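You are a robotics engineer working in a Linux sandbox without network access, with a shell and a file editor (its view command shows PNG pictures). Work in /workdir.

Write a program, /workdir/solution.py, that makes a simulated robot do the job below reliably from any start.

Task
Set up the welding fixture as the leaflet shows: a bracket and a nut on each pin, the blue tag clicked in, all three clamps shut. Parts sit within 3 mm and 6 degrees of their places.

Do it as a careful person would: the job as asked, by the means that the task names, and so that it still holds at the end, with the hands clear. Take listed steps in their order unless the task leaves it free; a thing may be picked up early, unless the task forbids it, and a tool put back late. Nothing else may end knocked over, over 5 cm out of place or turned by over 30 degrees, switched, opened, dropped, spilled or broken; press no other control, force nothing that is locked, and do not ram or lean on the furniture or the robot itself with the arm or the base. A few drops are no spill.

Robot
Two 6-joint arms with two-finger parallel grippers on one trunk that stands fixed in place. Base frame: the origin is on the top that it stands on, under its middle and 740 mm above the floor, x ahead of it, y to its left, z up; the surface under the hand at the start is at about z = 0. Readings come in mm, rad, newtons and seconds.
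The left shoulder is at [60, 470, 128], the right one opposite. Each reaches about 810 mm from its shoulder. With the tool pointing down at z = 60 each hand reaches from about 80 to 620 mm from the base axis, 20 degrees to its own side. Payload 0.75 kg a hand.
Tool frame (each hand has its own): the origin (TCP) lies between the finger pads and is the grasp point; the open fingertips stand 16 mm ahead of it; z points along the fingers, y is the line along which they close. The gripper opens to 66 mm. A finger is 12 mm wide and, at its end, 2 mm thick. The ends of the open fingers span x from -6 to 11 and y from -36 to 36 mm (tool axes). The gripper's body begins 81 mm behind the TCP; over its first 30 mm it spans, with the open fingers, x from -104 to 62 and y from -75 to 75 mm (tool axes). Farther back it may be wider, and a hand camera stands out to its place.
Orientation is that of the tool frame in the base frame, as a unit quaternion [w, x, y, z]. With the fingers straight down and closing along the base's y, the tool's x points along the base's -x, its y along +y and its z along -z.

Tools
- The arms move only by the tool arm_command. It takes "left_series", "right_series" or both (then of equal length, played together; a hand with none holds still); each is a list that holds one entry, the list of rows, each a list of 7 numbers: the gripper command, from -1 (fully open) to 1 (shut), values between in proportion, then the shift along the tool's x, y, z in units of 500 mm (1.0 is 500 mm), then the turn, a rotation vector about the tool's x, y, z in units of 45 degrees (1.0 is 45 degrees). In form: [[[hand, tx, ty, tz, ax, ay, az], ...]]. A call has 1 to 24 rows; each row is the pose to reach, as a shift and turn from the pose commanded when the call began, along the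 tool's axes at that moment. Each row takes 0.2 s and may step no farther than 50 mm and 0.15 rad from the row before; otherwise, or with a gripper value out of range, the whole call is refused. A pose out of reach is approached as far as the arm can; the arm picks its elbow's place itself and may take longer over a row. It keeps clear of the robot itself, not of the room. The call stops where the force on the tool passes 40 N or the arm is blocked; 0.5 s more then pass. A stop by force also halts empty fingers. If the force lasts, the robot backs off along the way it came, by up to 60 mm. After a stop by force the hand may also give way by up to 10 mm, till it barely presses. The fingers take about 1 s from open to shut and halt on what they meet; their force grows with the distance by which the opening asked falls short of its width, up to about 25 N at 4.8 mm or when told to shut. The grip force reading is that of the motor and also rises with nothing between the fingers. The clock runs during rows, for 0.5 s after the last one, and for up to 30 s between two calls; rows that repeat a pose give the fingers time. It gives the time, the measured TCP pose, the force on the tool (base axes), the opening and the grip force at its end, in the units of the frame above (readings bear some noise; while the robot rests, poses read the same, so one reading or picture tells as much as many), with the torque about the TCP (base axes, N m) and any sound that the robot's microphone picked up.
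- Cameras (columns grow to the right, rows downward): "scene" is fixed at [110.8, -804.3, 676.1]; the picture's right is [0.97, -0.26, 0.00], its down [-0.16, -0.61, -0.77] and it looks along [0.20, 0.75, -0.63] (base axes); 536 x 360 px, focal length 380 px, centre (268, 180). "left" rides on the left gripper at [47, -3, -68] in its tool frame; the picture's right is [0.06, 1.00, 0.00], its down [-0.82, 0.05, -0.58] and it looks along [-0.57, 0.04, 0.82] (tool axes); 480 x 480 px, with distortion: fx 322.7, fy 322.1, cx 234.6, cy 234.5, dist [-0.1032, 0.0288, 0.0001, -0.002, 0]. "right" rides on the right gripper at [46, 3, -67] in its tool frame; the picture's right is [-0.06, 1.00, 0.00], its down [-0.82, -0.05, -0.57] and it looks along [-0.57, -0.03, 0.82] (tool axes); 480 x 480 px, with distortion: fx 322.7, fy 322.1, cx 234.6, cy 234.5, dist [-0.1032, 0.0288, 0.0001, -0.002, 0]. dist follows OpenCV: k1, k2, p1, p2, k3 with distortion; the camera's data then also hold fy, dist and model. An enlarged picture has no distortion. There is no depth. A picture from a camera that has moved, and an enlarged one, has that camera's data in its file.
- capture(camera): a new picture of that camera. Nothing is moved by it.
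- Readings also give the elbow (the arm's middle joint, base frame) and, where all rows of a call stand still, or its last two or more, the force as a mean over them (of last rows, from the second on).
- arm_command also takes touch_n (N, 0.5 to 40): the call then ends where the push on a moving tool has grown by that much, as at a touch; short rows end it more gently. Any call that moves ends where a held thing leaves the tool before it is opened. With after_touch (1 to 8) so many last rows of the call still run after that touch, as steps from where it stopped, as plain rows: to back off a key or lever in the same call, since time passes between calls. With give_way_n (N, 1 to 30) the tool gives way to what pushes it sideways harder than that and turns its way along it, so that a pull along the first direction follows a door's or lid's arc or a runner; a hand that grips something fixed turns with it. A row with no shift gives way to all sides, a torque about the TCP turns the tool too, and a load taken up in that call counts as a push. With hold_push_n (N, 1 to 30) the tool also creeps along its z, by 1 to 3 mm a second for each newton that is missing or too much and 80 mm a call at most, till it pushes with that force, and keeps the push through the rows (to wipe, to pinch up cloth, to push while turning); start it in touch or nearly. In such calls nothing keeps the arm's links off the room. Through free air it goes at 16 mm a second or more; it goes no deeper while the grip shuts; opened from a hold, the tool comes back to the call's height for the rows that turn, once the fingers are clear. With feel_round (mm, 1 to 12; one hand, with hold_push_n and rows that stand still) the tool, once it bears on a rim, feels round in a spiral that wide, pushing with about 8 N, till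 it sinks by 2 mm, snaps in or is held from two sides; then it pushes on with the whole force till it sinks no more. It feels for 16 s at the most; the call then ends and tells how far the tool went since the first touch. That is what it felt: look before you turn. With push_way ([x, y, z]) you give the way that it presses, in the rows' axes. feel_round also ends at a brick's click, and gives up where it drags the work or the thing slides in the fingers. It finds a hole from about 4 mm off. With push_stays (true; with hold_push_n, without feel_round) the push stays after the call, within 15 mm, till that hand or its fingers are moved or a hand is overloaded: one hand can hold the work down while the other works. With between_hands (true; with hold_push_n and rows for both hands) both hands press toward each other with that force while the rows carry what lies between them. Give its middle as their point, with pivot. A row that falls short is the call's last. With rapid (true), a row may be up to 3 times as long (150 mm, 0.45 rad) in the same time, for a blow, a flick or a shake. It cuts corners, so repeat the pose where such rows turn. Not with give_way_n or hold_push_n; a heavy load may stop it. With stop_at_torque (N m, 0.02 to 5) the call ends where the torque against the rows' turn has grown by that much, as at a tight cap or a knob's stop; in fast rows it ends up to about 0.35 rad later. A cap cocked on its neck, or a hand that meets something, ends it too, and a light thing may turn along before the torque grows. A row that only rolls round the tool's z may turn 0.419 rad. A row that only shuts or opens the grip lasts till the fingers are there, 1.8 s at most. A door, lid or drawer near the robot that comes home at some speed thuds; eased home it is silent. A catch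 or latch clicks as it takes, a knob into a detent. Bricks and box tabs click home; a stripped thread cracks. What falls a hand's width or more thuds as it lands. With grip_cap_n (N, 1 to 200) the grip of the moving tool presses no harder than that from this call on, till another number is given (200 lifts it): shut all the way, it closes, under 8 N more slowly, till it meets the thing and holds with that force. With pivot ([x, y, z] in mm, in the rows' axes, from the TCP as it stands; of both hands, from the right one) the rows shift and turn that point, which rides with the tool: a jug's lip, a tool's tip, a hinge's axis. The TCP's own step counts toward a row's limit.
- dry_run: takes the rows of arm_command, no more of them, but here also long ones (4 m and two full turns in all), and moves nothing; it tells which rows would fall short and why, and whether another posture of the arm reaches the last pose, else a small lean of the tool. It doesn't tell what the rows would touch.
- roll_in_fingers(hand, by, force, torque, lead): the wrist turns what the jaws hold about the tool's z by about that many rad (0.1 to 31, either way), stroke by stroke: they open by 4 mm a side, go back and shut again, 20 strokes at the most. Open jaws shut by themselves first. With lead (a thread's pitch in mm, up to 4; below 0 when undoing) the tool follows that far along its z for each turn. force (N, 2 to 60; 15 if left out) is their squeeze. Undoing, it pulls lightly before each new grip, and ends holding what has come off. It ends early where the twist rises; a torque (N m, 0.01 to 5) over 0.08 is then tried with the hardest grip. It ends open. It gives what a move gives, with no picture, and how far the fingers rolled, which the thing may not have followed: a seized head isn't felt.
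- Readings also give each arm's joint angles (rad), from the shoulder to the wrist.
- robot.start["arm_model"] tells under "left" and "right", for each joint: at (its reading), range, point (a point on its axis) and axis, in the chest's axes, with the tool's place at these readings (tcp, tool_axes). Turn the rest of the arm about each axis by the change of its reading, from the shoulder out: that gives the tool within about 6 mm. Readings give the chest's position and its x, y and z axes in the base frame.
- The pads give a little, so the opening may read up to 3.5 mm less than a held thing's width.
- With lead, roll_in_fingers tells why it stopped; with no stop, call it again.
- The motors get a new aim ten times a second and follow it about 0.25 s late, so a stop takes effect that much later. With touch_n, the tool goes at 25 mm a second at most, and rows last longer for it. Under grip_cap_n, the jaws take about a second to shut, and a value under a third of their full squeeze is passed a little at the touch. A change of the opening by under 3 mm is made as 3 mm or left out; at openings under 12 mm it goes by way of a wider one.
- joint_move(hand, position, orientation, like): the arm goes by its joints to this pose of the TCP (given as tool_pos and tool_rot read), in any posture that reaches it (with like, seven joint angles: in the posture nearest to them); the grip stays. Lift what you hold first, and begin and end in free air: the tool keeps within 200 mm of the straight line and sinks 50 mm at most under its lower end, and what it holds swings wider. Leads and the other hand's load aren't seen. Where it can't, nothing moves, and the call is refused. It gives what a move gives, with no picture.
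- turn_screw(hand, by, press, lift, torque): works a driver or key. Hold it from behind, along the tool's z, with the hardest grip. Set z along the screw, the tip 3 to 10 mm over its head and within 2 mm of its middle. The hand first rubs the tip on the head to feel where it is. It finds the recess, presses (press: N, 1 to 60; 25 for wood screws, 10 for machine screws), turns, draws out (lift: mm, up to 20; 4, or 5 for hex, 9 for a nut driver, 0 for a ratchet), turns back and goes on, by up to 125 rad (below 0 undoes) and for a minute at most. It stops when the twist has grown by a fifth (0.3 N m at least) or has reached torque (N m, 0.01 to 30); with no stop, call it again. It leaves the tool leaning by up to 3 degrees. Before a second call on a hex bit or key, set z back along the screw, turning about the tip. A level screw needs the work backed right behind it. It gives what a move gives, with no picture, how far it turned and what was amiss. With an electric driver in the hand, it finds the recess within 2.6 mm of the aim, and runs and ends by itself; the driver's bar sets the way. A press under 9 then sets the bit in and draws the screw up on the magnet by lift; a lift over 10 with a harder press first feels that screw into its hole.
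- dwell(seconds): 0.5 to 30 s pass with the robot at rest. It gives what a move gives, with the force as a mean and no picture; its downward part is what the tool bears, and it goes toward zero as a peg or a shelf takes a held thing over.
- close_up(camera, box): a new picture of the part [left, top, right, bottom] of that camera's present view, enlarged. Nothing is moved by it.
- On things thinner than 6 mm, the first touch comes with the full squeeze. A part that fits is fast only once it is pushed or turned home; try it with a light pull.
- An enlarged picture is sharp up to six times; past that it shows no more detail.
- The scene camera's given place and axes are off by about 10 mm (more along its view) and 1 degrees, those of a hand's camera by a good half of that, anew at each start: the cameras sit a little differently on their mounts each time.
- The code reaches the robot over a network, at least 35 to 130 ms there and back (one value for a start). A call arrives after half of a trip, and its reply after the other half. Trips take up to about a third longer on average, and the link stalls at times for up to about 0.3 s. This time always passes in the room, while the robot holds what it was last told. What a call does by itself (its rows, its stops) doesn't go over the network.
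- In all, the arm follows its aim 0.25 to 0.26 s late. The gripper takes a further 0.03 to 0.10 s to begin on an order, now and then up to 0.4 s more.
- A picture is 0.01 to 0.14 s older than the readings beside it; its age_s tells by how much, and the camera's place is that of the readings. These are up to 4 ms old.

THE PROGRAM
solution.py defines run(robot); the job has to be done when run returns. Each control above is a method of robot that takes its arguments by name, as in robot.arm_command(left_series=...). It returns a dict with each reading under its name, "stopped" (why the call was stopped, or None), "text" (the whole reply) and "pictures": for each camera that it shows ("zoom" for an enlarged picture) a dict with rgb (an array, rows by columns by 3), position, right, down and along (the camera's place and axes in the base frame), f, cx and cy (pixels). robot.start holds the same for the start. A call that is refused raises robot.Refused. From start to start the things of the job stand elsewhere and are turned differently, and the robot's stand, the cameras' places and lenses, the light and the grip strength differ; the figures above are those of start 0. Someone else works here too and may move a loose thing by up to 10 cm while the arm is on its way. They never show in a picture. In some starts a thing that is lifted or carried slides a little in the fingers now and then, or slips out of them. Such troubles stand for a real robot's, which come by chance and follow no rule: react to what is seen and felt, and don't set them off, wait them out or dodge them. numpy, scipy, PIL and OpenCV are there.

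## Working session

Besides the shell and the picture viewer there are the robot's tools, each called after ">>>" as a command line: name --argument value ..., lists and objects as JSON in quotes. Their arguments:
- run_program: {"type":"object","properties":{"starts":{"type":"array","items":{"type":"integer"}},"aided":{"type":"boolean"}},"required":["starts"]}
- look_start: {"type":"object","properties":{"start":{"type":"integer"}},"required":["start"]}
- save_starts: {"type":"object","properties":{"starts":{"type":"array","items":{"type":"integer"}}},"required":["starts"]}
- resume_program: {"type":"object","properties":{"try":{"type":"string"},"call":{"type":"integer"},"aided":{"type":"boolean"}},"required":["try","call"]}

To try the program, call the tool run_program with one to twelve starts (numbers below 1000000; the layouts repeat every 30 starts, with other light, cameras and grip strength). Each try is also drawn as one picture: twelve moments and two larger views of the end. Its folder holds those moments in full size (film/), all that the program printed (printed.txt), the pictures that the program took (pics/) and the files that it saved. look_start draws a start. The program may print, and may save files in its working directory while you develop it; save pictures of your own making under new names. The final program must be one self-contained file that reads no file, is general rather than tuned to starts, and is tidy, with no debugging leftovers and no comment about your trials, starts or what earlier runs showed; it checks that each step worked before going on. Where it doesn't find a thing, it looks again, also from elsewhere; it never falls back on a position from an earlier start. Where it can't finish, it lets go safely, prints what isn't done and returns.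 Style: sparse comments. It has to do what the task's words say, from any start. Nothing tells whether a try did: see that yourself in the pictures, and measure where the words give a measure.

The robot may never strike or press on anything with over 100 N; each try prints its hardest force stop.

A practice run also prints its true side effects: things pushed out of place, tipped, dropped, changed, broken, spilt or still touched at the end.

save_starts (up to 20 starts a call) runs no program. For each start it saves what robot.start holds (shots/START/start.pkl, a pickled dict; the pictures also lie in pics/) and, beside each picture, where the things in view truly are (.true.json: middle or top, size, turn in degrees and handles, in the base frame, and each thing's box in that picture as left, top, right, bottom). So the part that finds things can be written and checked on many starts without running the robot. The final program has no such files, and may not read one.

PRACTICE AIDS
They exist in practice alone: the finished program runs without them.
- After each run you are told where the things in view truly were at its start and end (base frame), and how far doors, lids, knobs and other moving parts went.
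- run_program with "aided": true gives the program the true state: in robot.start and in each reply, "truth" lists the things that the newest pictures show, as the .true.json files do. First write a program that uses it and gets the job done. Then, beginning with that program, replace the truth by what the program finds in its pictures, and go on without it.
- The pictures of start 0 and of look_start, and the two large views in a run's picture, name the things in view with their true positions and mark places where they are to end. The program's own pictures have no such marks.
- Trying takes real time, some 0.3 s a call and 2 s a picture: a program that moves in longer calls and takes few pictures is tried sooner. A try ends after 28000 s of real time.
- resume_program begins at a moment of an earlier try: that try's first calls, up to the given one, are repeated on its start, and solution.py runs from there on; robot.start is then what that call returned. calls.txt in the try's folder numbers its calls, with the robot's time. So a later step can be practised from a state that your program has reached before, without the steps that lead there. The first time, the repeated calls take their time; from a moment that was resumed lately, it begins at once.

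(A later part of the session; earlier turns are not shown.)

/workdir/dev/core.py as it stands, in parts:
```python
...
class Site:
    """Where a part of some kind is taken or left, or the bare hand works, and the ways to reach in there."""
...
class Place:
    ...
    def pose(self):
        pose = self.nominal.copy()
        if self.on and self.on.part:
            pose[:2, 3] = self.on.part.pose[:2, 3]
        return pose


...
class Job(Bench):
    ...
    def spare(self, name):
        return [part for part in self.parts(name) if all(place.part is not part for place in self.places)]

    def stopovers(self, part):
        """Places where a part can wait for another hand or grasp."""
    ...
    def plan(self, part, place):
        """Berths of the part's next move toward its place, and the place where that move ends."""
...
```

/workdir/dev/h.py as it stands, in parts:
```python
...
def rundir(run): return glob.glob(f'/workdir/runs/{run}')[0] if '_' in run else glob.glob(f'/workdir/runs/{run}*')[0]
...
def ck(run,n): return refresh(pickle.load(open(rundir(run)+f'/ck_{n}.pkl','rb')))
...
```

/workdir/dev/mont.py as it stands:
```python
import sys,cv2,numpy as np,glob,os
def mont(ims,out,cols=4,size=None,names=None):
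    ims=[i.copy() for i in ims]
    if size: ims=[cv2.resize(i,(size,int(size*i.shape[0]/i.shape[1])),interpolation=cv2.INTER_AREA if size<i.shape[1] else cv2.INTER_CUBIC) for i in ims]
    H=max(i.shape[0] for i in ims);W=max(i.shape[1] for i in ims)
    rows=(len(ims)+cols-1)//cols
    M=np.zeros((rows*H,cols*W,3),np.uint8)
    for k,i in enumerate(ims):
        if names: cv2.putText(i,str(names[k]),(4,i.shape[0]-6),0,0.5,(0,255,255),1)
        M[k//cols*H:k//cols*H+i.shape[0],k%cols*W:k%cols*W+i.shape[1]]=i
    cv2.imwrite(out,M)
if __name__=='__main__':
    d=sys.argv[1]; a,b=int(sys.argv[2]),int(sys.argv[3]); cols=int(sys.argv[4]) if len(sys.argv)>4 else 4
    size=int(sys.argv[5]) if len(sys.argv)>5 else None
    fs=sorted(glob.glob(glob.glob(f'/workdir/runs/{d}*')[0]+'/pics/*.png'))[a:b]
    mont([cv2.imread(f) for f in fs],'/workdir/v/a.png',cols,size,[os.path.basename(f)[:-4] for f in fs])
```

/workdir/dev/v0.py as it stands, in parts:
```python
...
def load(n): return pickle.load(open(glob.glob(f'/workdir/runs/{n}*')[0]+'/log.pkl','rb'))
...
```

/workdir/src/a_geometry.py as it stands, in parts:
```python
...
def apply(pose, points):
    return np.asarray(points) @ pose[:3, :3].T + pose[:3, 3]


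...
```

```bash
cd /workdir/dev; export OMP_NUM_THREADS=1; python3 - <<'E'
from h import *
L=pickle.load(open(rundir('035')+'/log.pkl','rb'))
j=ck('031',347);a=j.arms[1];part=j.spare('bracket')[0]
class R:
    n=0
    def dry_run(s,**k): s.n+=1;return L[s.n][2]
a.robot=R()
oc=Site.clear
def clear(s,b):
    n=a.robot.n;c=oc(s,b)
    if a.robot.n>n:
        g=b.grasp;print(n,'grasp',apply(g,(3,0,16)),'z',g[:3,2],'x',g[0,0].round(1),'open',b.opening,'site',s.pose[:3,3],'way',b.way,b.rise,round(c,2))
    return c
Site.clear=clear
place=next(p for p in j.places if not p.part)
print([p.pose[:3,3] for p in j.stopovers(part)])
try: j.plan(part,place)
except Failed as e: print(e)
E
```

```text
[array([-135. ,  114.5,    0. ]), array([-135. ,   85.5,    0. ]), array([-135. ,  164.5,    0. ]), array([-135. ,  135.5,    0. ])]
0 grasp [-30.97   2.     5.75] z [-0.15  0.   -0.99] x -1.0 open 66.0 site [-45.96 298.08   0.24] way [0.15 0.03 0.99] 3 inf
1 grasp [-30.97   2.     5.75] z [-0.15  0.   -0.99] x -1.0 open 66.0 site [-45.96 298.08   0.24] way [0.4  0.09 0.91] 3 inf
2 grasp [-30.97   2.     5.75] z [-0.15  0.   -0.99] x -1.0 open 66.0 site [-45.96 298.08   0.24] way [0.15 0.03 0.99] 28 inf
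3 grasp [-30.97   2.     5.75] z [-0.15  0.   -0.99] x -1.0 open 66.0 site [-45.96 298.08   0.24] way [0.4  0.09 0.91] 28 inf
4 grasp [-30.97   2.     5.75] z [-0.15  0.   -0.99] x 1.0 open 66.0 site [-45.96 298.08   0.24] way [0.15 0.03 0.99] 3 inf
5 grasp [-30.97   2.     5.75] z [-0.15  0.   -0.99] x 1.0 open 66.0 site [-45.96 298.08   0.24] way [0.4  0.09 0.91] 3 inf
6 grasp [-30.97   2.     5.75] z [-0.15  0.   -0.99] x 1.0 open 66.0 site [-45.96 298.08   0.24] way [0.15 0.03 0.99] 28 inf
7 grasp [-30.97   2.     5.75] z [-0.15  0.   -0.99] x 1.0 open 66.0 site [-45.96 298.08   0.24] way [0.4  0.09 0.91] 28 inf
8 grasp [-34.75   2.     8.75] z [-0.15  0.   -0.99] x -1.0 open 66.0 site [-45.96 298.08   0.24] way [0.15 0.03 0.99] 3 inf
9 grasp [-34.75   2.     8.75] z [-0.15  0.   -0.99] x -1.0 open 66.0 site [-45.96 298.08   0.24] way [0.4  0.09 0.91] 3 inf
10 grasp [-34.75   2.     8.75] z [-0.15  0.   -0.99] x -1.0 open 66.0 site [-45.96 298.08   0.24] way [0.15 0.03 0.99] 28 inf
11 grasp [-34.75   2.     8.75] z [-0.15  0.   -0.99] x -1.0 open 66.0 site [-45.96 298.08   0.24] way [0.4  0.09 0.91] 28 inf
12 grasp [-34.75   2.     8.75] z [-0.15  0.   -0.99] x 1.0 open 66.0 site [-45.96 298.08   0.24] way [0.15 0.03 0.99] 3 inf
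13 grasp [-34.75   2.     8.75] z [-0.15  0.   -0.99] x 1.0 open 66.0 site [-45.96 298.08   0.24] way [0.4  0.09 0.91] 3 inf
14 grasp [-34.75   2.     8.75] z [-0.15  0.   -0.99] x 1.0 open 66.0 site [-45.96 298.08   0.24] way [0.15 0.03 0.99] 28 inf
15 grasp [-34.75   2.     8.75] z [-0.15  0.   -0.99] x 1.0 open 66.0 site [-45.96 298.08   0.24] way [0.4  0.09 0.91] 28 inf
16 grasp [-40.75   2.     8.75] z [-0.15  0.   -0.99] x -1.0 open 66.0 site [-45.96 298.08   0.24] way [0.15 0.03 0.99] 3 inf
17 grasp [-40.75   2.     8.75] z [-0.15  0.   -0.99] x -1.0 open 66.0 site [-45.96 298.08   0.24] way [0.4  0.09 0.91] 3 inf
18 grasp [-40.75   2.     8.75] z [-0.15  0.   -0.99] x -1.0 open 66.0 site [-45.96 298.08   0.24] way [0.4  0.09 0.91] 28 inf
19 grasp [-40.75   2.     8.75] z [-0.15  0.   -0.99] x 1.0 open 66.0 site [-45.96 298.08   0.24] way [0.15 0.03 0.99] 3 inf
20 grasp [-40.75   2.     8.75] z [-0.15  0.   -0.99] x 1.0 open 66.0 site [-45.96 298.08   0.24] way [0.4  0.09 0.91] 3 inf
21 grasp [-40.75   2.     8.75] z [-0.15  0.   -0.99] x 1.0 open 66.0 site [-45.96 298.08   0.24] way [0.4  0.09 0.91] 28 inf
22 grasp [-35.48   2.     9.48] z [-0.3   0.   -0.96] x -1.0 open 66.0 site [-45.96 298.08   0.24] way [0.29 0.06 0.96] 3 inf
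23 grasp [-35.48   2.     9.48] z [-0.3   0.   -0.96] x -1.0 open 66.0 site [-45.96 298.08   0.24] way [0.66 0.15 0.73] 3 inf
24 grasp [-35.48   2.     9.48] z [-0.3   0.   -0.96] x -1.0 open 66.0 site [-45.96 298.08   0.24] way [0.29 0.06 0.96] 28 inf
25 grasp [-35.48   2.     9.48] z [-0.3   0.   -0.96] x -1.0 open 66.0 site [-45.96 298.08   0.24] way [0.66 0.15 0.73] 28 inf
26 grasp [-35.48   2.     9.48] z [-0.3   0.   -0.96] x 1.0 open 66.0 site [-45.96 298.08   0.24] way [0.29 0.06 0.96] 3 inf
27 grasp [-35.48   2.     9.48] z [-0.3   0.   -0.96] x 1.0 open 66.0 site [-45.96 298.08   0.24] way [0.66 0.15 0.73] 3 inf
28 grasp [-35.48   2.     9.48] z [-0.3   0.   -0.96] x 1.0 open 66.0 site [-45.96 298.08   0.24] way [0.29 0.06 0.96] 28 inf
29 grasp [-35.48   2.     9.48] z [-0.3   0.   -0.96] x 1.0 open 66.0 site [-45.96 298.08   0.24] way [0.66 0.15 0.73] 28 inf
30 grasp [-50.75   2.     8.75] z [-0.15  0.   -0.99] x -1.0 open 66.0 site [-45.96 298.08   0.24] way [0.4  0.09 0.91] 3 inf
31 grasp [-50.75   2.     8.75] z [-0.15  0.   -0.99] x -1.0 open 66.0 site [-45.96 298.08   0.24] way [0.4  0.09 0.91] 28 inf
32 grasp [-41.48   2.     9.48] z [-0.3   0.   -0.96] x -1.0 open 66.0 site [-45.96 298.08   0.24] way [0.29 0.06 0.96] 3 inf
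33 grasp [-41.48   2.     9.48] z [-0.3   0.   -0.96] x -1.0 open 66.0 site [-45.96 298.08   0.24] way [0.66 0.15 0.73] 3 inf
34 grasp [-41.48   2.     9.48] z [-0.3   0.   -0.96] x -1.0 open 66.0 site [-45.96 298.08   0.24] way [0.29 0.06 0.96] 28 inf
35 grasp [-41.48   2.     9.48] z [-0.3   0.   -0.96] x -1.0 open 66.0 site [-45.96 298.08   0.24] way [0.66 0.15 0.73] 28 inf
36 grasp [-41.48   2.     9.48] z [-0.3   0.   -0.96] x 1.0 open 66.0 site [-45.96 298.08   0.24] way [0.29 0.06 0.96] 3 inf
37 grasp [-41.48   2.     9.48] z [-0.3   0.   -0.96] x 1.0 open 66.0 site [-45.96 298.08   0.24] way [0.66 0.15 0.73] 3 inf
38 grasp [-41.48   2.     9.48] z [-0.3   0.   -0.96] x 1.0 open 66.0 site [-45.96 298.08   0.24] way [0.29 0.06 0.96] 28 inf
39 grasp [-41.48   2.     9.48] z [-0.3   0.   -0.96] x 1.0 open 66.0 site [-45.96 298.08   0.24] way [0.66 0.15 0.73] 28 inf
40 grasp [-51.48   2.     9.48] z [-0.3   0.   -0.96] x -1.0 open 66.0 site [-45.96 298.08   0.24] way [0.29 0.06 0.96] 3 inf
41 grasp [-51.48   2.     9.48] z [-0.3   0.   -0.96] x -1.0 open 66.0 site [-45.96 298.08   0.24] way [0.66 0.15 0.73] 3 inf
42 grasp [-51.48   2.     9.48] z [-0.3   0.   -0.96] x -1.0 open 66.0 site [-45.96 298.08   0.24] way [0.29 0.06 0.96] 28 inf
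43 grasp [-51.48   2.     9.48] z [-0.3   0.   -0.96] x -1.0 open 66.0 site [-45.96 298.08   0.24] way [0.66 0.15 0.73] 28 inf
44 grasp [-51.48   2.     9.48] z [-0.3   0.   -0.96] x 1.0 open 66.0 site [-45.96 298.08   0.24] way [0.29 0.06 0.96] 3 inf
45 grasp [-51.48   2.     9.48] z [-0.3   0.   -0.96] x 1.0 open 66.0 site [-45.96 298.08   0.24] way [0.66 0.15 0.73] 3 inf
46 grasp [-51.48   2.     9.48] z [-0.3   0.   -0.96] x 1.0 open 66.0 site [-45.96 298.08   0.24] way [0.29 0.06 0.96] 28 inf
47 grasp [-51.48   2.     9.48] z [-0.3   0.   -0.96] x 1.0 open 66.0 site [-45.96 298.08   0.24] way [0.66 0.15 0.73] 28 inf
48 grasp [-42.04   2.    10.04] z [-0.41  0.   -0.91] x -0.9 open 66.0 site [-45.96 298.08   0.24] way [0.4  0.09 0.91] 3 inf
49 grasp [-42.04   2.    10.04] z [-0.41  0.   -0.91] x -0.9 open 66.0 site [-45.96 298.08   0.24] way [0.78 0.18 0.6 ] 3 inf
50 grasp [-42.04   2.    10.04] z [-0.41  0.   -0.91] x -0.9 open 66.0 site [-45.96 298.08   0.24] way [0.4  0.09 0.91] 28 inf
51 grasp [-42.04   2.    10.04] z [-0.41  0.   -0.91] x -0.9 open 66.0 site [-45.96 298.08   0.24] way [0.78 0.18 0.6 ] 28 inf
52 grasp [-42.04   2.    10.04] z [-0.41  0.   -0.91] x 0.9 open 66.0 site [-45.96 298.08   0.24] way [0.4  0.09 0.91] 3 inf
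53 grasp [-42.04   2.    10.04] z [-0.41  0.   -0.91] x 0.9 open 66.0 site [-45.96 298.08   0.24] way [0.78 0.18 0.6 ] 3 inf
54 grasp [-42.04   2.    10.04] z [-0.41  0.   -0.91] x 0.9 open 66.0 site [-45.96 298.08   0.24] way [0.4  0.09 0.91] 28 inf
55 grasp [-42.04   2.    10.04] z [-0.41  0.   -0.91] x 0.9 open 66.0 site [-45.96 298.08   0.24] way [0.78 0.18 0.6 ] 28 inf
56 grasp [-52.04   2.    10.04] z [-0.41  0.   -0.91] x -0.9 open 66.0 site [-45.96 298.08   0.24] way [0.4  0.09 0.91] 3 inf
57 grasp [-52.04   2.    10.04] z [-0.41  0.   -0.91] x -0.9 open 66.0 site [-45.96 298.08   0.24] way [0.78 0.18 0.6 ] 3 inf
58 grasp [-52.04   2.    10.04] z [-0.41  0.   -0.91] x -0.9 open 66.0 site [-45.96 298.08   0.24] way [0.4  0.09 0.91] 28 inf
59 grasp [-52.04   2.    10.04] z [-0.41  0.   -0.91] x -0.9 open 66.0 site [-45.96 298.08   0.24] way [0.78 0.18 0.6 ] 28 inf
60 grasp [-52.04   2.    10.04] z [-0.41  0.   -0.91] x 0.9 open 66.0 site [-45.96 298.08   0.24] way [0.4  0.09 0.91] 3 inf
61 grasp [-52.04   2.    10.04] z [-0.41  0.   -0.91] x 0.9 open 66.0 site [-45.96 298.08   0.24] way [0.78 0.18 0.6 ] 3 inf
62 grasp [-52.04   2.    10.04] z [-0.41  0.   -0.91] x 0.9 open 66.0 site [-45.96 298.08   0.24] way [0.4  0.09 0.91] 28 inf
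63 grasp [-52.04   2.    10.04] z [-0.41  0.   -0.91] x 0.9 open 66.0 site [-45.96 298.08   0.24] way [0.78 0.18 0.6 ] 28 inf
64 grasp [-38.52   2.     9.48] z [ 0.3  -0.   -0.96] x 1.0 open 63 site [-135.    85.5    0. ] way [0.   0.68 0.73] 3 0.27
65 grasp [-48.52   2.     9.48] z [ 0.3  -0.   -0.96] x 1.0 open 63 site [-135.    85.5    0. ] way [0.   0.68 0.73] 28 0.28
66 grasp [-37.96   2.    10.04] z [ 0.41 -0.   -0.91] x 0.9 open 63 site [-135.    85.5    0. ] way [-0.45  0.36  0.82] 3 0.53
67 grasp [-47.96   2.    10.04] z [ 0.41 -0.   -0.91] x 0.9 open 63 site [-135.    85.5    0. ] way [0.   0.41 0.91] 28 0.13
68 grasp [-47.96   2.    10.04] z [ 0.41 -0.   -0.91] x 0.9 open 63 site [-135.    85.5    0. ] way [-0.45  0.36  0.82] 28 0.3
69 grasp [-41.48   2.     9.48] z [-0.3   0.   -0.96] x -1.0 open 63 site [-135.   164.5    0. ] way [0.   0.68 0.73] 3 0.33
70 grasp [-28.08   2.     6.48] z [ 0.3  -0.   -0.96] x 1.0 open 63 site [-135.   135.5    0. ] way [0. 0. 1.] 3 0.54
71 grasp [-28.08   2.     6.48] z [ 0.3  -0.   -0.96] x 1.0 open 63 site [-135.   135.5    0. ] way [0.   0.3  0.96] 28 0.58
72 grasp [-32.52   2.     9.48] z [ 0.3  -0.   -0.96] x 1.0 open 63 site [-135.   135.5    0. ] way [0. 0. 1.] 3 0.56
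73 grasp [-32.52   2.     9.48] z [ 0.3  -0.   -0.96] x 1.0 open 63 site [-135.   135.5    0. ] way [0.   0.3  0.96] 28 0.63
74 grasp [-29.03   2.     5.75] z [ 0.15 -0.   -0.99] x 1.0 open 63 site [-135.   135.5    0. ] way [0. 0. 1.] 3 0.59
75 grasp [-29.03   2.     5.75] z [ 0.15 -0.   -0.99] x 1.0 open 63 site [-135.   135.5    0. ] way [0.   0.15 0.99] 3 0.62
76 grasp [-29.03   2.     5.75] z [ 0.15 -0.   -0.99] x 1.0 open 63 site [-135.   135.5    0. ] way [0.   0.41 0.91] 3 0.62
77 grasp [-29.03   2.     5.75] z [ 0.15 -0.   -0.99] x 1.0 open 63 site [-135.   135.5    0. ] way [0.   0.15 0.99] 28 0.62
78 grasp [-29.03   2.     5.75] z [ 0.15 -0.   -0.99] x 1.0 open 63 site [-135.   135.5    0. ] way [0.   0.41 0.91] 28 0.57
79 grasp [-38.52   2.     9.48] z [ 0.3  -0.   -0.96] x 1.0 open 63 site [-135.   135.5    0. ] way [0. 0. 1.] 3 0.65
80 grasp [-33.25   2.     8.75] z [ 0.15 -0.   -0.99] x 1.0 open 63 site [-135.   135.5    0. ] way [0. 0. 1.] 3 0.62
81 grasp [-33.25   2.     8.75] z [ 0.15 -0.   -0.99] x 1.0 open 63 site [-135.   135.5    0. ] way [0.   0.15 0.99] 3 0.63
82 grasp [-33.25   2.     8.75] z [ 0.15 -0.   -0.99] x 1.0 open 63 site [-135.   135.5    0. ] way [0.   0.41 0.91] 3 0.61
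83 grasp [-33.25   2.     8.75] z [ 0.15 -0.   -0.99] x 1.0 open 63 site [-135.   135.5    0. ] way [0.   0.15 0.99] 28 0.64
84 grasp [-33.25   2.     8.75] z [ 0.15 -0.   -0.99] x 1.0 open 63 site [-135.   135.5    0. ] way [0.   0.41 0.91] 28 0.59
85 grasp [-39.25   2.     8.75] z [ 0.15 -0.   -0.99] x 1.0 open 63 site [-135.   135.5    0. ] way [0. 0. 1.] 3 0.65
86 grasp [-39.25   2.     8.75] z [ 0.15 -0.   -0.99] x 1.0 open 63 site [-135.   135.5    0. ] way [0.   0.15 0.99] 3 0.67
87 grasp [-39.25   2.     8.75] z [ 0.15 -0.   -0.99] x 1.0 open 63 site [-135.   135.5    0. ] way [0.   0.15 0.99] 28 0.64
88 grasp [-39.25   2.     8.75] z [ 0.15 -0.   -0.99] x 1.0 open 63 site [-135.   135.5    0. ] way [0.   0.41 0.91] 28 0.61
89 grasp [-48.52   2.     9.48] z [ 0.3  -0.   -0.96] x 1.0 open 63 site [-135.   135.5    0. ] way [0. 0. 1.] 3 0.8
90 grasp [-49.25   2.     8.75] z [ 0.15 -0.   -0.99] x 1.0 open 63 site [-135.   135.5    0. ] way [0. 0. 1.] 3 0.72
91 grasp [-49.25   2.     8.75] z [ 0.15 -0.   -0.99] x 1.0 open 63 site [-135.   135.5    0. ] way [0.   0.15 0.99] 3 0.74
92 grasp [-49.25   2.     8.75] z [ 0.15 -0.   -0.99] x 1.0 open 63 site [-135.   135.5    0. ] way [0.   0.15 0.99] 28 0.7
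93 grasp [-49.25   2.     8.75] z [ 0.15 -0.   -0.99] x 1.0 open 63 site [-135.   135.5    0. ] way [0.   0.41 0.91] 28 0.63
94 grasp [-31.96   2.    10.04] z [ 0.41 -0.   -0.91] x 0.9 open 63 site [-135.   135.5    0. ] way [0. 0. 1.] 3 inf
95 grasp [-37.96   2.    10.04] z [ 0.41 -0.   -0.91] x 0.9 open 63 site [-135.   135.5    0. ] way [0. 0. 1.] 3 inf
96 grasp [-47.96   2.    10.04] z [ 0.41  0.   -0.91] x -0.9 open 63 site [-135.   135.5    0. ] way [0. 0. 1.] 3 0.02
97 grasp [-30.97   2.     5.75] z [-0.15  0.   -0.99] x 1.0 open 62 site [-45.96 298.08   0.24] way [0.15 0.03 0.99] 3 inf
98 grasp [-30.97   2.     5.75] z [-0.15  0.   -0.99] x 1.0 open 62 site [-45.96 298.08   0.24] way [0.4  0.09 0.91] 3 inf
99 grasp [-30.97   2.     5.75] z [-0.15  0.   -0.99] x 1.0 open 62 site [-45.96 298.08   0.24] way [0.15 0.03 0.99] 28 inf
100 grasp [-30.97   2.     5.75] z [-0.15  0.   -0.99] x 1.0 open 62 site [-45.96 298.08   0.24] way [0.4  0.09 0.91] 28 inf
101 grasp [-34.75   2.     8.75] z [-0.15  0.   -0.99] x -1.0 open 62 site [-45.96 298.08   0.24] way [0.15 0.03 0.99] 3 inf
102 grasp [-34.75   2.     8.75] z [-0.15  0.   -0.99] x -1.0 open 62 site [-45.96 298.08   0.24] way [0.4  0.09 0.91] 3 inf
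103 grasp [-34.75   2.     8.75] z [-0.15  0.   -0.99] x -1.0 open 62 site [-45.96 298.08   0.24] way [0.15 0.03 0.99] 28 inf
104 grasp [-34.75   2.     8.75] z [-0.15  0.   -0.99] x -1.0 open 62 site [-45.96 298.08   0.24] way [0.4  0.09 0.91] 28 inf
105 grasp [-34.75   2.     8.75] z [-0.15  0.   -0.99] x 1.0 open 62 site [-45.96 298.08   0.24] way [0.15 0.03 0.99] 3 inf
106 grasp [-34.75   2.     8.75] z [-0.15  0.   -0.99] x 1.0 open 62 site [-45.96 298.08   0.24] way [0.4  0.09 0.91] 3 inf
107 grasp [-34.75   2.     8.75] z [-0.15  0.   -0.99] x 1.0 open 62 site [-45.96 298.08   0.24] way [0.15 0.03 0.99] 28 inf
108 grasp [-34.75   2.     8.75] z [-0.15  0.   -0.99] x 1.0 open 62 site [-45.96 298.08   0.24] way [0.4  0.09 0.91] 28 inf
109 grasp [-40.75   2.     8.75] z [-0.15  0.   -0.99] x -1.0 open 62 site [-45.96 298.08   0.24] way [0.15 0.03 0.99] 3 inf
110 grasp [-40.75   2.     8.75] z [-0.15  0.   -0.99] x -1.0 open 62 site [-45.96 298.08   0.24] way [0.4  0.09 0.91] 3 inf
111 grasp [-40.75   2.     8.75] z [-0.15  0.   -0.99] x -1.0 open 62 site [-45.96 298.08   0.24] way [0.15 0.03 0.99] 28 inf
112 grasp [-40.75   2.     8.75] z [-0.15  0.   -0.99] x -1.0 open 62 site [-45.96 298.08   0.24] way [0.4  0.09 0.91] 28 inf
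113 grasp [-40.75   2.     8.75] z [-0.15  0.   -0.99] x 1.0 open 62 site [-45.96 298.08   0.24] way [0.15 0.03 0.99] 3 inf
114 grasp [-40.75   2.     8.75] z [-0.15  0.   -0.99] x 1.0 open 62 site [-45.96 298.08   0.24] way [0.4  0.09 0.91] 3 inf
115 grasp [-40.75   2.     8.75] z [-0.15  0.   -0.99] x 1.0 open 62 site [-45.96 298.08   0.24] way [0.15 0.03 0.99] 28 inf
116 grasp [-40.75   2.     8.75] z [-0.15  0.   -0.99] x 1.0 open 62 site [-45.96 298.08   0.24] way [0.4  0.09 0.91] 28 inf
117 grasp [-35.48   2.     9.48] z [-0.3   0.   -0.96] x -1.0 open 62 site [-45.96 298.08   0.24] way [0.29 0.06 0.96] 3 inf
118 grasp [-35.48   2.     9.48] z [-0.3   0.   -0.96] x -1.0 open 62 site [-45.96 298.08   0.24] way [0.66 0.15 0.73] 3 inf
119 grasp [-35.48   2.     9.48] z [-0.3   0.   -0.96] x -1.0 open 62 site [-45.96 298.08   0.24] way [0.29 0.06 0.96] 28 inf
120 grasp [-35.48   2.     9.48] z [-0.3   0.   -0.96] x -1.0 open 62 site [-45.96 298.08   0.24] way [0.66 0.15 0.73] 28 inf
121 grasp [-35.48   2.     9.48] z [-0.3   0.   -0.96] x 1.0 open 62 site [-45.96 298.08   0.24] way [0.29 0.06 0.96] 3 inf
122 grasp [-35.48   2.     9.48] z [-0.3   0.   -0.96] x 1.0 open 62 site [-45.96 298.08   0.24] way [0.66 0.15 0.73] 3 inf
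123 grasp [-35.48   2.     9.48] z [-0.3   0.   -0.96] x 1.0 open 62 site [-45.96 298.08   0.24] way [0.29 0.06 0.96] 28 inf
124 grasp [-35.48   2.     9.48] z [-0.3   0.   -0.96] x 1.0 open 62 site [-45.96 298.08   0.24] way [0.66 0.15 0.73] 28 inf
125 grasp [-50.75   2.     8.75] z [-0.15  0.   -0.99] x -1.0 open 62 site [-45.96 298.08   0.24] way [0.4  0.09 0.91] 3 inf
126 grasp [-50.75   2.     8.75] z [-0.15  0.   -0.99] x -1.0 open 62 site [-45.96 298.08   0.24] way [0.4  0.09 0.91] 28 inf
127 grasp [-41.48   2.     9.48] z [-0.3   0.   -0.96] x -1.0 open 62 site [-45.96 298.08   0.24] way [0.29 0.06 0.96] 3 inf
128 grasp [-41.48   2.     9.48] z [-0.3   0.   -0.96] x -1.0 open 62 site [-45.96 298.08   0.24] way [0.66 0.15 0.73] 3 inf
129 grasp [-41.48   2.     9.48] z [-0.3   0.   -0.96] x -1.0 open 62 site [-45.96 298.08   0.24] way [0.29 0.06 0.96] 28 inf
130 grasp [-41.48   2.     9.48] z [-0.3   0.   -0.96] x -1.0 open 62 site [-45.96 298.08   0.24] way [0.66 0.15 0.73] 28 inf
131 grasp [-41.48   2.     9.48] z [-0.3   0.   -0.96] x 1.0 open 62 site [-45.96 298.08   0.24] way [0.29 0.06 0.96] 3 inf
132 grasp [-41.48   2.     9.48] z [-0.3   0.   -0.96] x 1.0 open 62 site [-45.96 298.08   0.24] way [0.66 0.15 0.73] 3 inf
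133 grasp [-41.48   2.     9.48] z [-0.3   0.   -0.96] x 1.0 open 62 site [-45.96 298.08   0.24] way [0.29 0.06 0.96] 28 inf
134 grasp [-41.48   2.     9.48] z [-0.3   0.   -0.96] x 1.0 open 62 site [-45.96 298.08   0.24] way [0.66 0.15 0.73] 28 inf
135 grasp [-51.48   2.     9.48] z [-0.3   0.   -0.96] x -1.0 open 62 site [-45.96 298.08   0.24] way [0.29 0.06 0.96] 3 inf
136 grasp [-51.48   2.     9.48] z [-0.3   0.   -0.96] x -1.0 open 62 site [-45.96 298.08   0.24] way [0.66 0.15 0.73] 3 inf
137 grasp [-51.48   2.     9.48] z [-0.3   0.   -0.96] x -1.0 open 62 site [-45.96 298.08   0.24] way [0.29 0.06 0.96] 28 inf
138 grasp [-51.48   2.     9.48] z [-0.3   0.   -0.96] x -1.0 open 62 site [-45.96 298.08   0.24] way [0.66 0.15 0.73] 28 inf
139 grasp [-51.48   2.     9.48] z [-0.3   0.   -0.96] x 1.0 open 62 site [-45.96 298.08   0.24] way [0.29 0.06 0.96] 3 inf
140 grasp [-51.48   2.     9.48] z [-0.3   0.   -0.96] x 1.0 open 62 site [-45.96 298.08   0.24] way [0.66 0.15 0.73] 3 inf
141 grasp [-51.48   2.     9.48] z [-0.3   0.   -0.96] x 1.0 open 62 site [-45.96 298.08   0.24] way [0.29 0.06 0.96] 28 inf
142 grasp [-51.48   2.     9.48] z [-0.3   0.   -0.96] x 1.0 open 62 site [-45.96 298.08   0.24] way [0.66 0.15 0.73] 28 inf
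143 grasp [-42.04   2.    10.04] z [-0.41  0.   -0.91] x -0.9 open 62 site [-45.96 298.08   0.24] way [0.4  0.09 0.91] 3 inf
144 grasp [-42.04   2.    10.04] z [-0.41  0.   -0.91] x -0.9 open 62 site [-45.96 298.08   0.24] way [0.78 0.18 0.6 ] 3 inf
145 grasp [-42.04   2.    10.04] z [-0.41  0.   -0.91] x -0.9 open 62 site [-45.96 298.08   0.24] way [0.4  0.09 0.91] 28 inf
146 grasp [-42.04   2.    10.04] z [-0.41  0.   -0.91] x -0.9 open 62 site [-45.96 298.08   0.24] way [0.78 0.18 0.6 ] 28 inf
147 grasp [-42.04   2.    10.04] z [-0.41  0.   -0.91] x 0.9 open 62 site [-45.96 298.08   0.24] way [0.4  0.09 0.91] 3 inf
148 grasp [-42.04   2.    10.04] z [-0.41  0.   -0.91] x 0.9 open 62 site [-45.96 298.08   0.24] way [0.78 0.18 0.6 ] 3 inf
149 grasp [-42.04   2.    10.04] z [-0.41  0.   -0.91] x 0.9 open 62 site [-45.96 298.08   0.24] way [0.4  0.09 0.91] 28 inf
150 grasp [-42.04   2.    10.04] z [-0.41  0.   -0.91] x 0.9 open 62 site [-45.96 298.08   0.24] way [0.78 0.18 0.6 ] 28 inf
151 grasp [-52.04   2.    10.04] z [-0.41  0.   -0.91] x -0.9 open 62 site [-45.96 298.08   0.24] way [0.4  0.09 0.91] 3 inf
152 grasp [-52.04   2.    10.04] z [-0.41  0.   -0.91] x -0.9 open 62 site [-45.96 298.08   0.24] way [0.78 0.18 0.6 ] 3 inf
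153 grasp [-52.04   2.    10.04] z [-0.41  0.   -0.91] x -0.9 open 62 site [-45.96 298.08   0.24] way [0.4  0.09 0.91] 28 inf
154 grasp [-52.04   2.    10.04] z [-0.41  0.   -0.91] x -0.9 open 62 site [-45.96 298.08   0.24] way [0.78 0.18 0.6 ] 28 inf
155 grasp [-52.04   2.    10.04] z [-0.41  0.   -0.91] x 0.9 open 62 site [-45.96 298.08   0.24] way [0.4  0.09 0.91] 3 inf
156 grasp [-52.04   2.    10.04] z [-0.41  0.   -0.91] x 0.9 open 62 site [-45.96 298.08   0.24] way [0.78 0.18 0.6 ] 3 inf
157 grasp [-52.04   2.    10.04] z [-0.41  0.   -0.91] x 0.9 open 62 site [-45.96 298.08   0.24] way [0.4  0.09 0.91] 28 inf
158 grasp [-52.04   2.    10.04] z [-0.41  0.   -0.91] x 0.9 open 62 site [-45.96 298.08   0.24] way [0.78 0.18 0.6 ] 28 inf
159 grasp [-38.52   2.     9.48] z [ 0.3  -0.   -0.96] x 1.0 open 63 site [-135.    85.5    0. ] way [0.   0.68 0.73] 3 0.27
160 grasp [-48.52   2.     9.48] z [ 0.3  -0.   -0.96] x 1.0 open 63 site [-135.    85.5    0. ] way [0.   0.68 0.73] 28 0.28
161 grasp [-37.96   2.    10.04] z [ 0.41 -0.   -0.91] x 0.9 open 63 site [-135.    85.5    0. ] way [-0.45  0.36  0.82] 3 0.53
162 grasp [-47.96   2.    10.04] z [ 0.41 -0.   -0.91] x 0.9 open 63 site [-135.    85.5    0. ] way [0.   0.41 0.91] 28 0.13
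163 grasp [-47.96   2.    10.04] z [ 0.41 -0.   -0.91] x 0.9 open 63 site [-135.    85.5    0. ] way [-0.45  0.36  0.82] 28 0.3
164 grasp [-41.48   2.     9.48] z [-0.3   0.   -0.96] x -1.0 open 63 site [-135.   164.5    0. ] way [0.   0.68 0.73] 3 0.33
165 grasp [-28.08   2.     6.48] z [ 0.3  -0.   -0.96] x 1.0 open 63 site [-135.   135.5    0. ] way [0. 0. 1.] 3 0.54
166 grasp [-28.08   2.     6.48] z [ 0.3  -0.   -0.96] x 1.0 open 63 site [-135.   135.5    0. ] way [0.   0.3  0.96] 28 0.58
167 grasp [-32.52   2.     9.48] z [ 0.3  -0.   -0.96] x 1.0 open 63 site [-135.   135.5    0. ] way [0. 0. 1.] 3 0.56
168 grasp [-32.52   2.     9.48] z [ 0.3  -0.   -0.96] x 1.0 open 63 site [-135.   135.5    0. ] way [0.   0.3  0.96] 28 0.63
169 grasp [-29.03   2.     5.75] z [ 0.15 -0.   -0.99] x 1.0 open 63 site [-135.   135.5    0. ] way [0. 0. 1.] 3 0.59
170 grasp [-29.03   2.     5.75] z [ 0.15 -0.   -0.99] x 1.0 open 63 site [-135.   135.5    0. ] way [0.   0.15 0.99] 3 0.62
171 grasp [-29.03   2.     5.75] z [ 0.15 -0.   -0.99] x 1.0 open 63 site [-135.   135.5    0. ] way [0.   0.41 0.91] 3 0.62
172 grasp [-29.03   2.     5.75] z [ 0.15 -0.   -0.99] x 1.0 open 63 site [-135.   135.5    0. ] way [0.   0.15 0.99] 28 0.62
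173 grasp [-29.03   2.     5.75] z [ 0.15 -0.   -0.99] x 1.0 open 63 site [-135.   135.5    0. ] way [0.   0.41 0.91] 28 0.57
174 grasp [-38.52   2.     9.48] z [ 0.3  -0.   -0.96] x 1.0 open 63 site [-135.   135.5    0. ] way [0. 0. 1.] 3 0.65
175 grasp [-33.25   2.     8.75] z [ 0.15 -0.   -0.99] x 1.0 open 63 site [-135.   135.5    0. ] way [0. 0. 1.] 3 0.62
176 grasp [-33.25   2.     8.75] z [ 0.15 -0.   -0.99] x 1.0 open 63 site [-135.   135.5    0. ] way [0.   0.15 0.99] 3 0.63
177 grasp [-33.25   2.     8.75] z [ 0.15 -0.   -0.99] x 1.0 open 63 site [-135.   135.5    0. ] way [0.   0.41 0.91] 3 0.61
178 grasp [-33.25   2.     8.75] z [ 0.15 -0.   -0.99] x 1.0 open 63 site [-135.   135.5    0. ] way [0.   0.15 0.99] 28 0.64
179 grasp [-33.25   2.     8.75] z [ 0.15 -0.   -0.99] x 1.0 open 63 site [-135.   135.5    0. ] way [0.   0.41 0.91] 28 0.59
180 grasp [-39.25   2.     8.75] z [ 0.15 -0.   -0.99] x 1.0 open 63 site [-135.   135.5    0. ] way [0. 0. 1.] 3 0.65
181 grasp [-39.25   2.     8.75] z [ 0.15 -0.   -0.99] x 1.0 open 63 site [-135.   135.5    0. ] way [0.   0.15 0.99] 3 0.67
182 grasp [-39.25   2.     8.75] z [ 0.15 -0.   -0.99] x 1.0 open 63 site [-135.   135.5    0. ] way [0.   0.15 0.99] 28 0.64
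183 grasp [-39.25   2.     8.75] z [ 0.15 -0.   -0.99] x 1.0 open 63 site [-135.   135.5    0. ] way [0.   0.41 0.91] 28 0.61
184 grasp [-48.52   2.     9.48] z [ 0.3  -0.   -0.96] x 1.0 open 63 site [-135.   135.5    0. ] way [0. 0. 1.] 3 0.8
185 grasp [-49.25   2.     8.75] z [ 0.15 -0.   -0.99] x 1.0 open 63 site [-135.   135.5    0. ] way [0. 0. 1.] 3 0.72
186 grasp [-49.25   2.     8.75] z [ 0.15 -0.   -0.99] x 1.0 open 63 site [-135.   135.5    0. ] way [0.   0.15 0.99] 3 0.74
187 grasp [-49.25   2.     8.75] z [ 0.15 -0.   -0.99] x 1.0 open 63 site [-135.   135.5    0. ] way [0.   0.15 0.99] 28 0.7
188 grasp [-49.25   2.     8.75] z [ 0.15 -0.   -0.99] x 1.0 open 63 site [-135.   135.5    0. ] way [0.   0.41 0.91] 28 0.63
189 grasp [-31.96   2.    10.04] z [ 0.41 -0.   -0.91] x 0.9 open 63 site [-135.   135.5    0. ] way [0. 0. 1.] 3 inf
190 grasp [-37.96   2.    10.04] z [ 0.41 -0.   -0.91] x 0.9 open 63 site [-135.   135.5    0. ] way [0. 0. 1.] 3 inf
191 grasp [-47.96   2.    10.04] z [ 0.41  0.   -0.91] x -0.9 open 63 site [-135.   135.5    0. ] way [0. 0. 1.] 3 0.02
no hand can bring the bracket to its place
```

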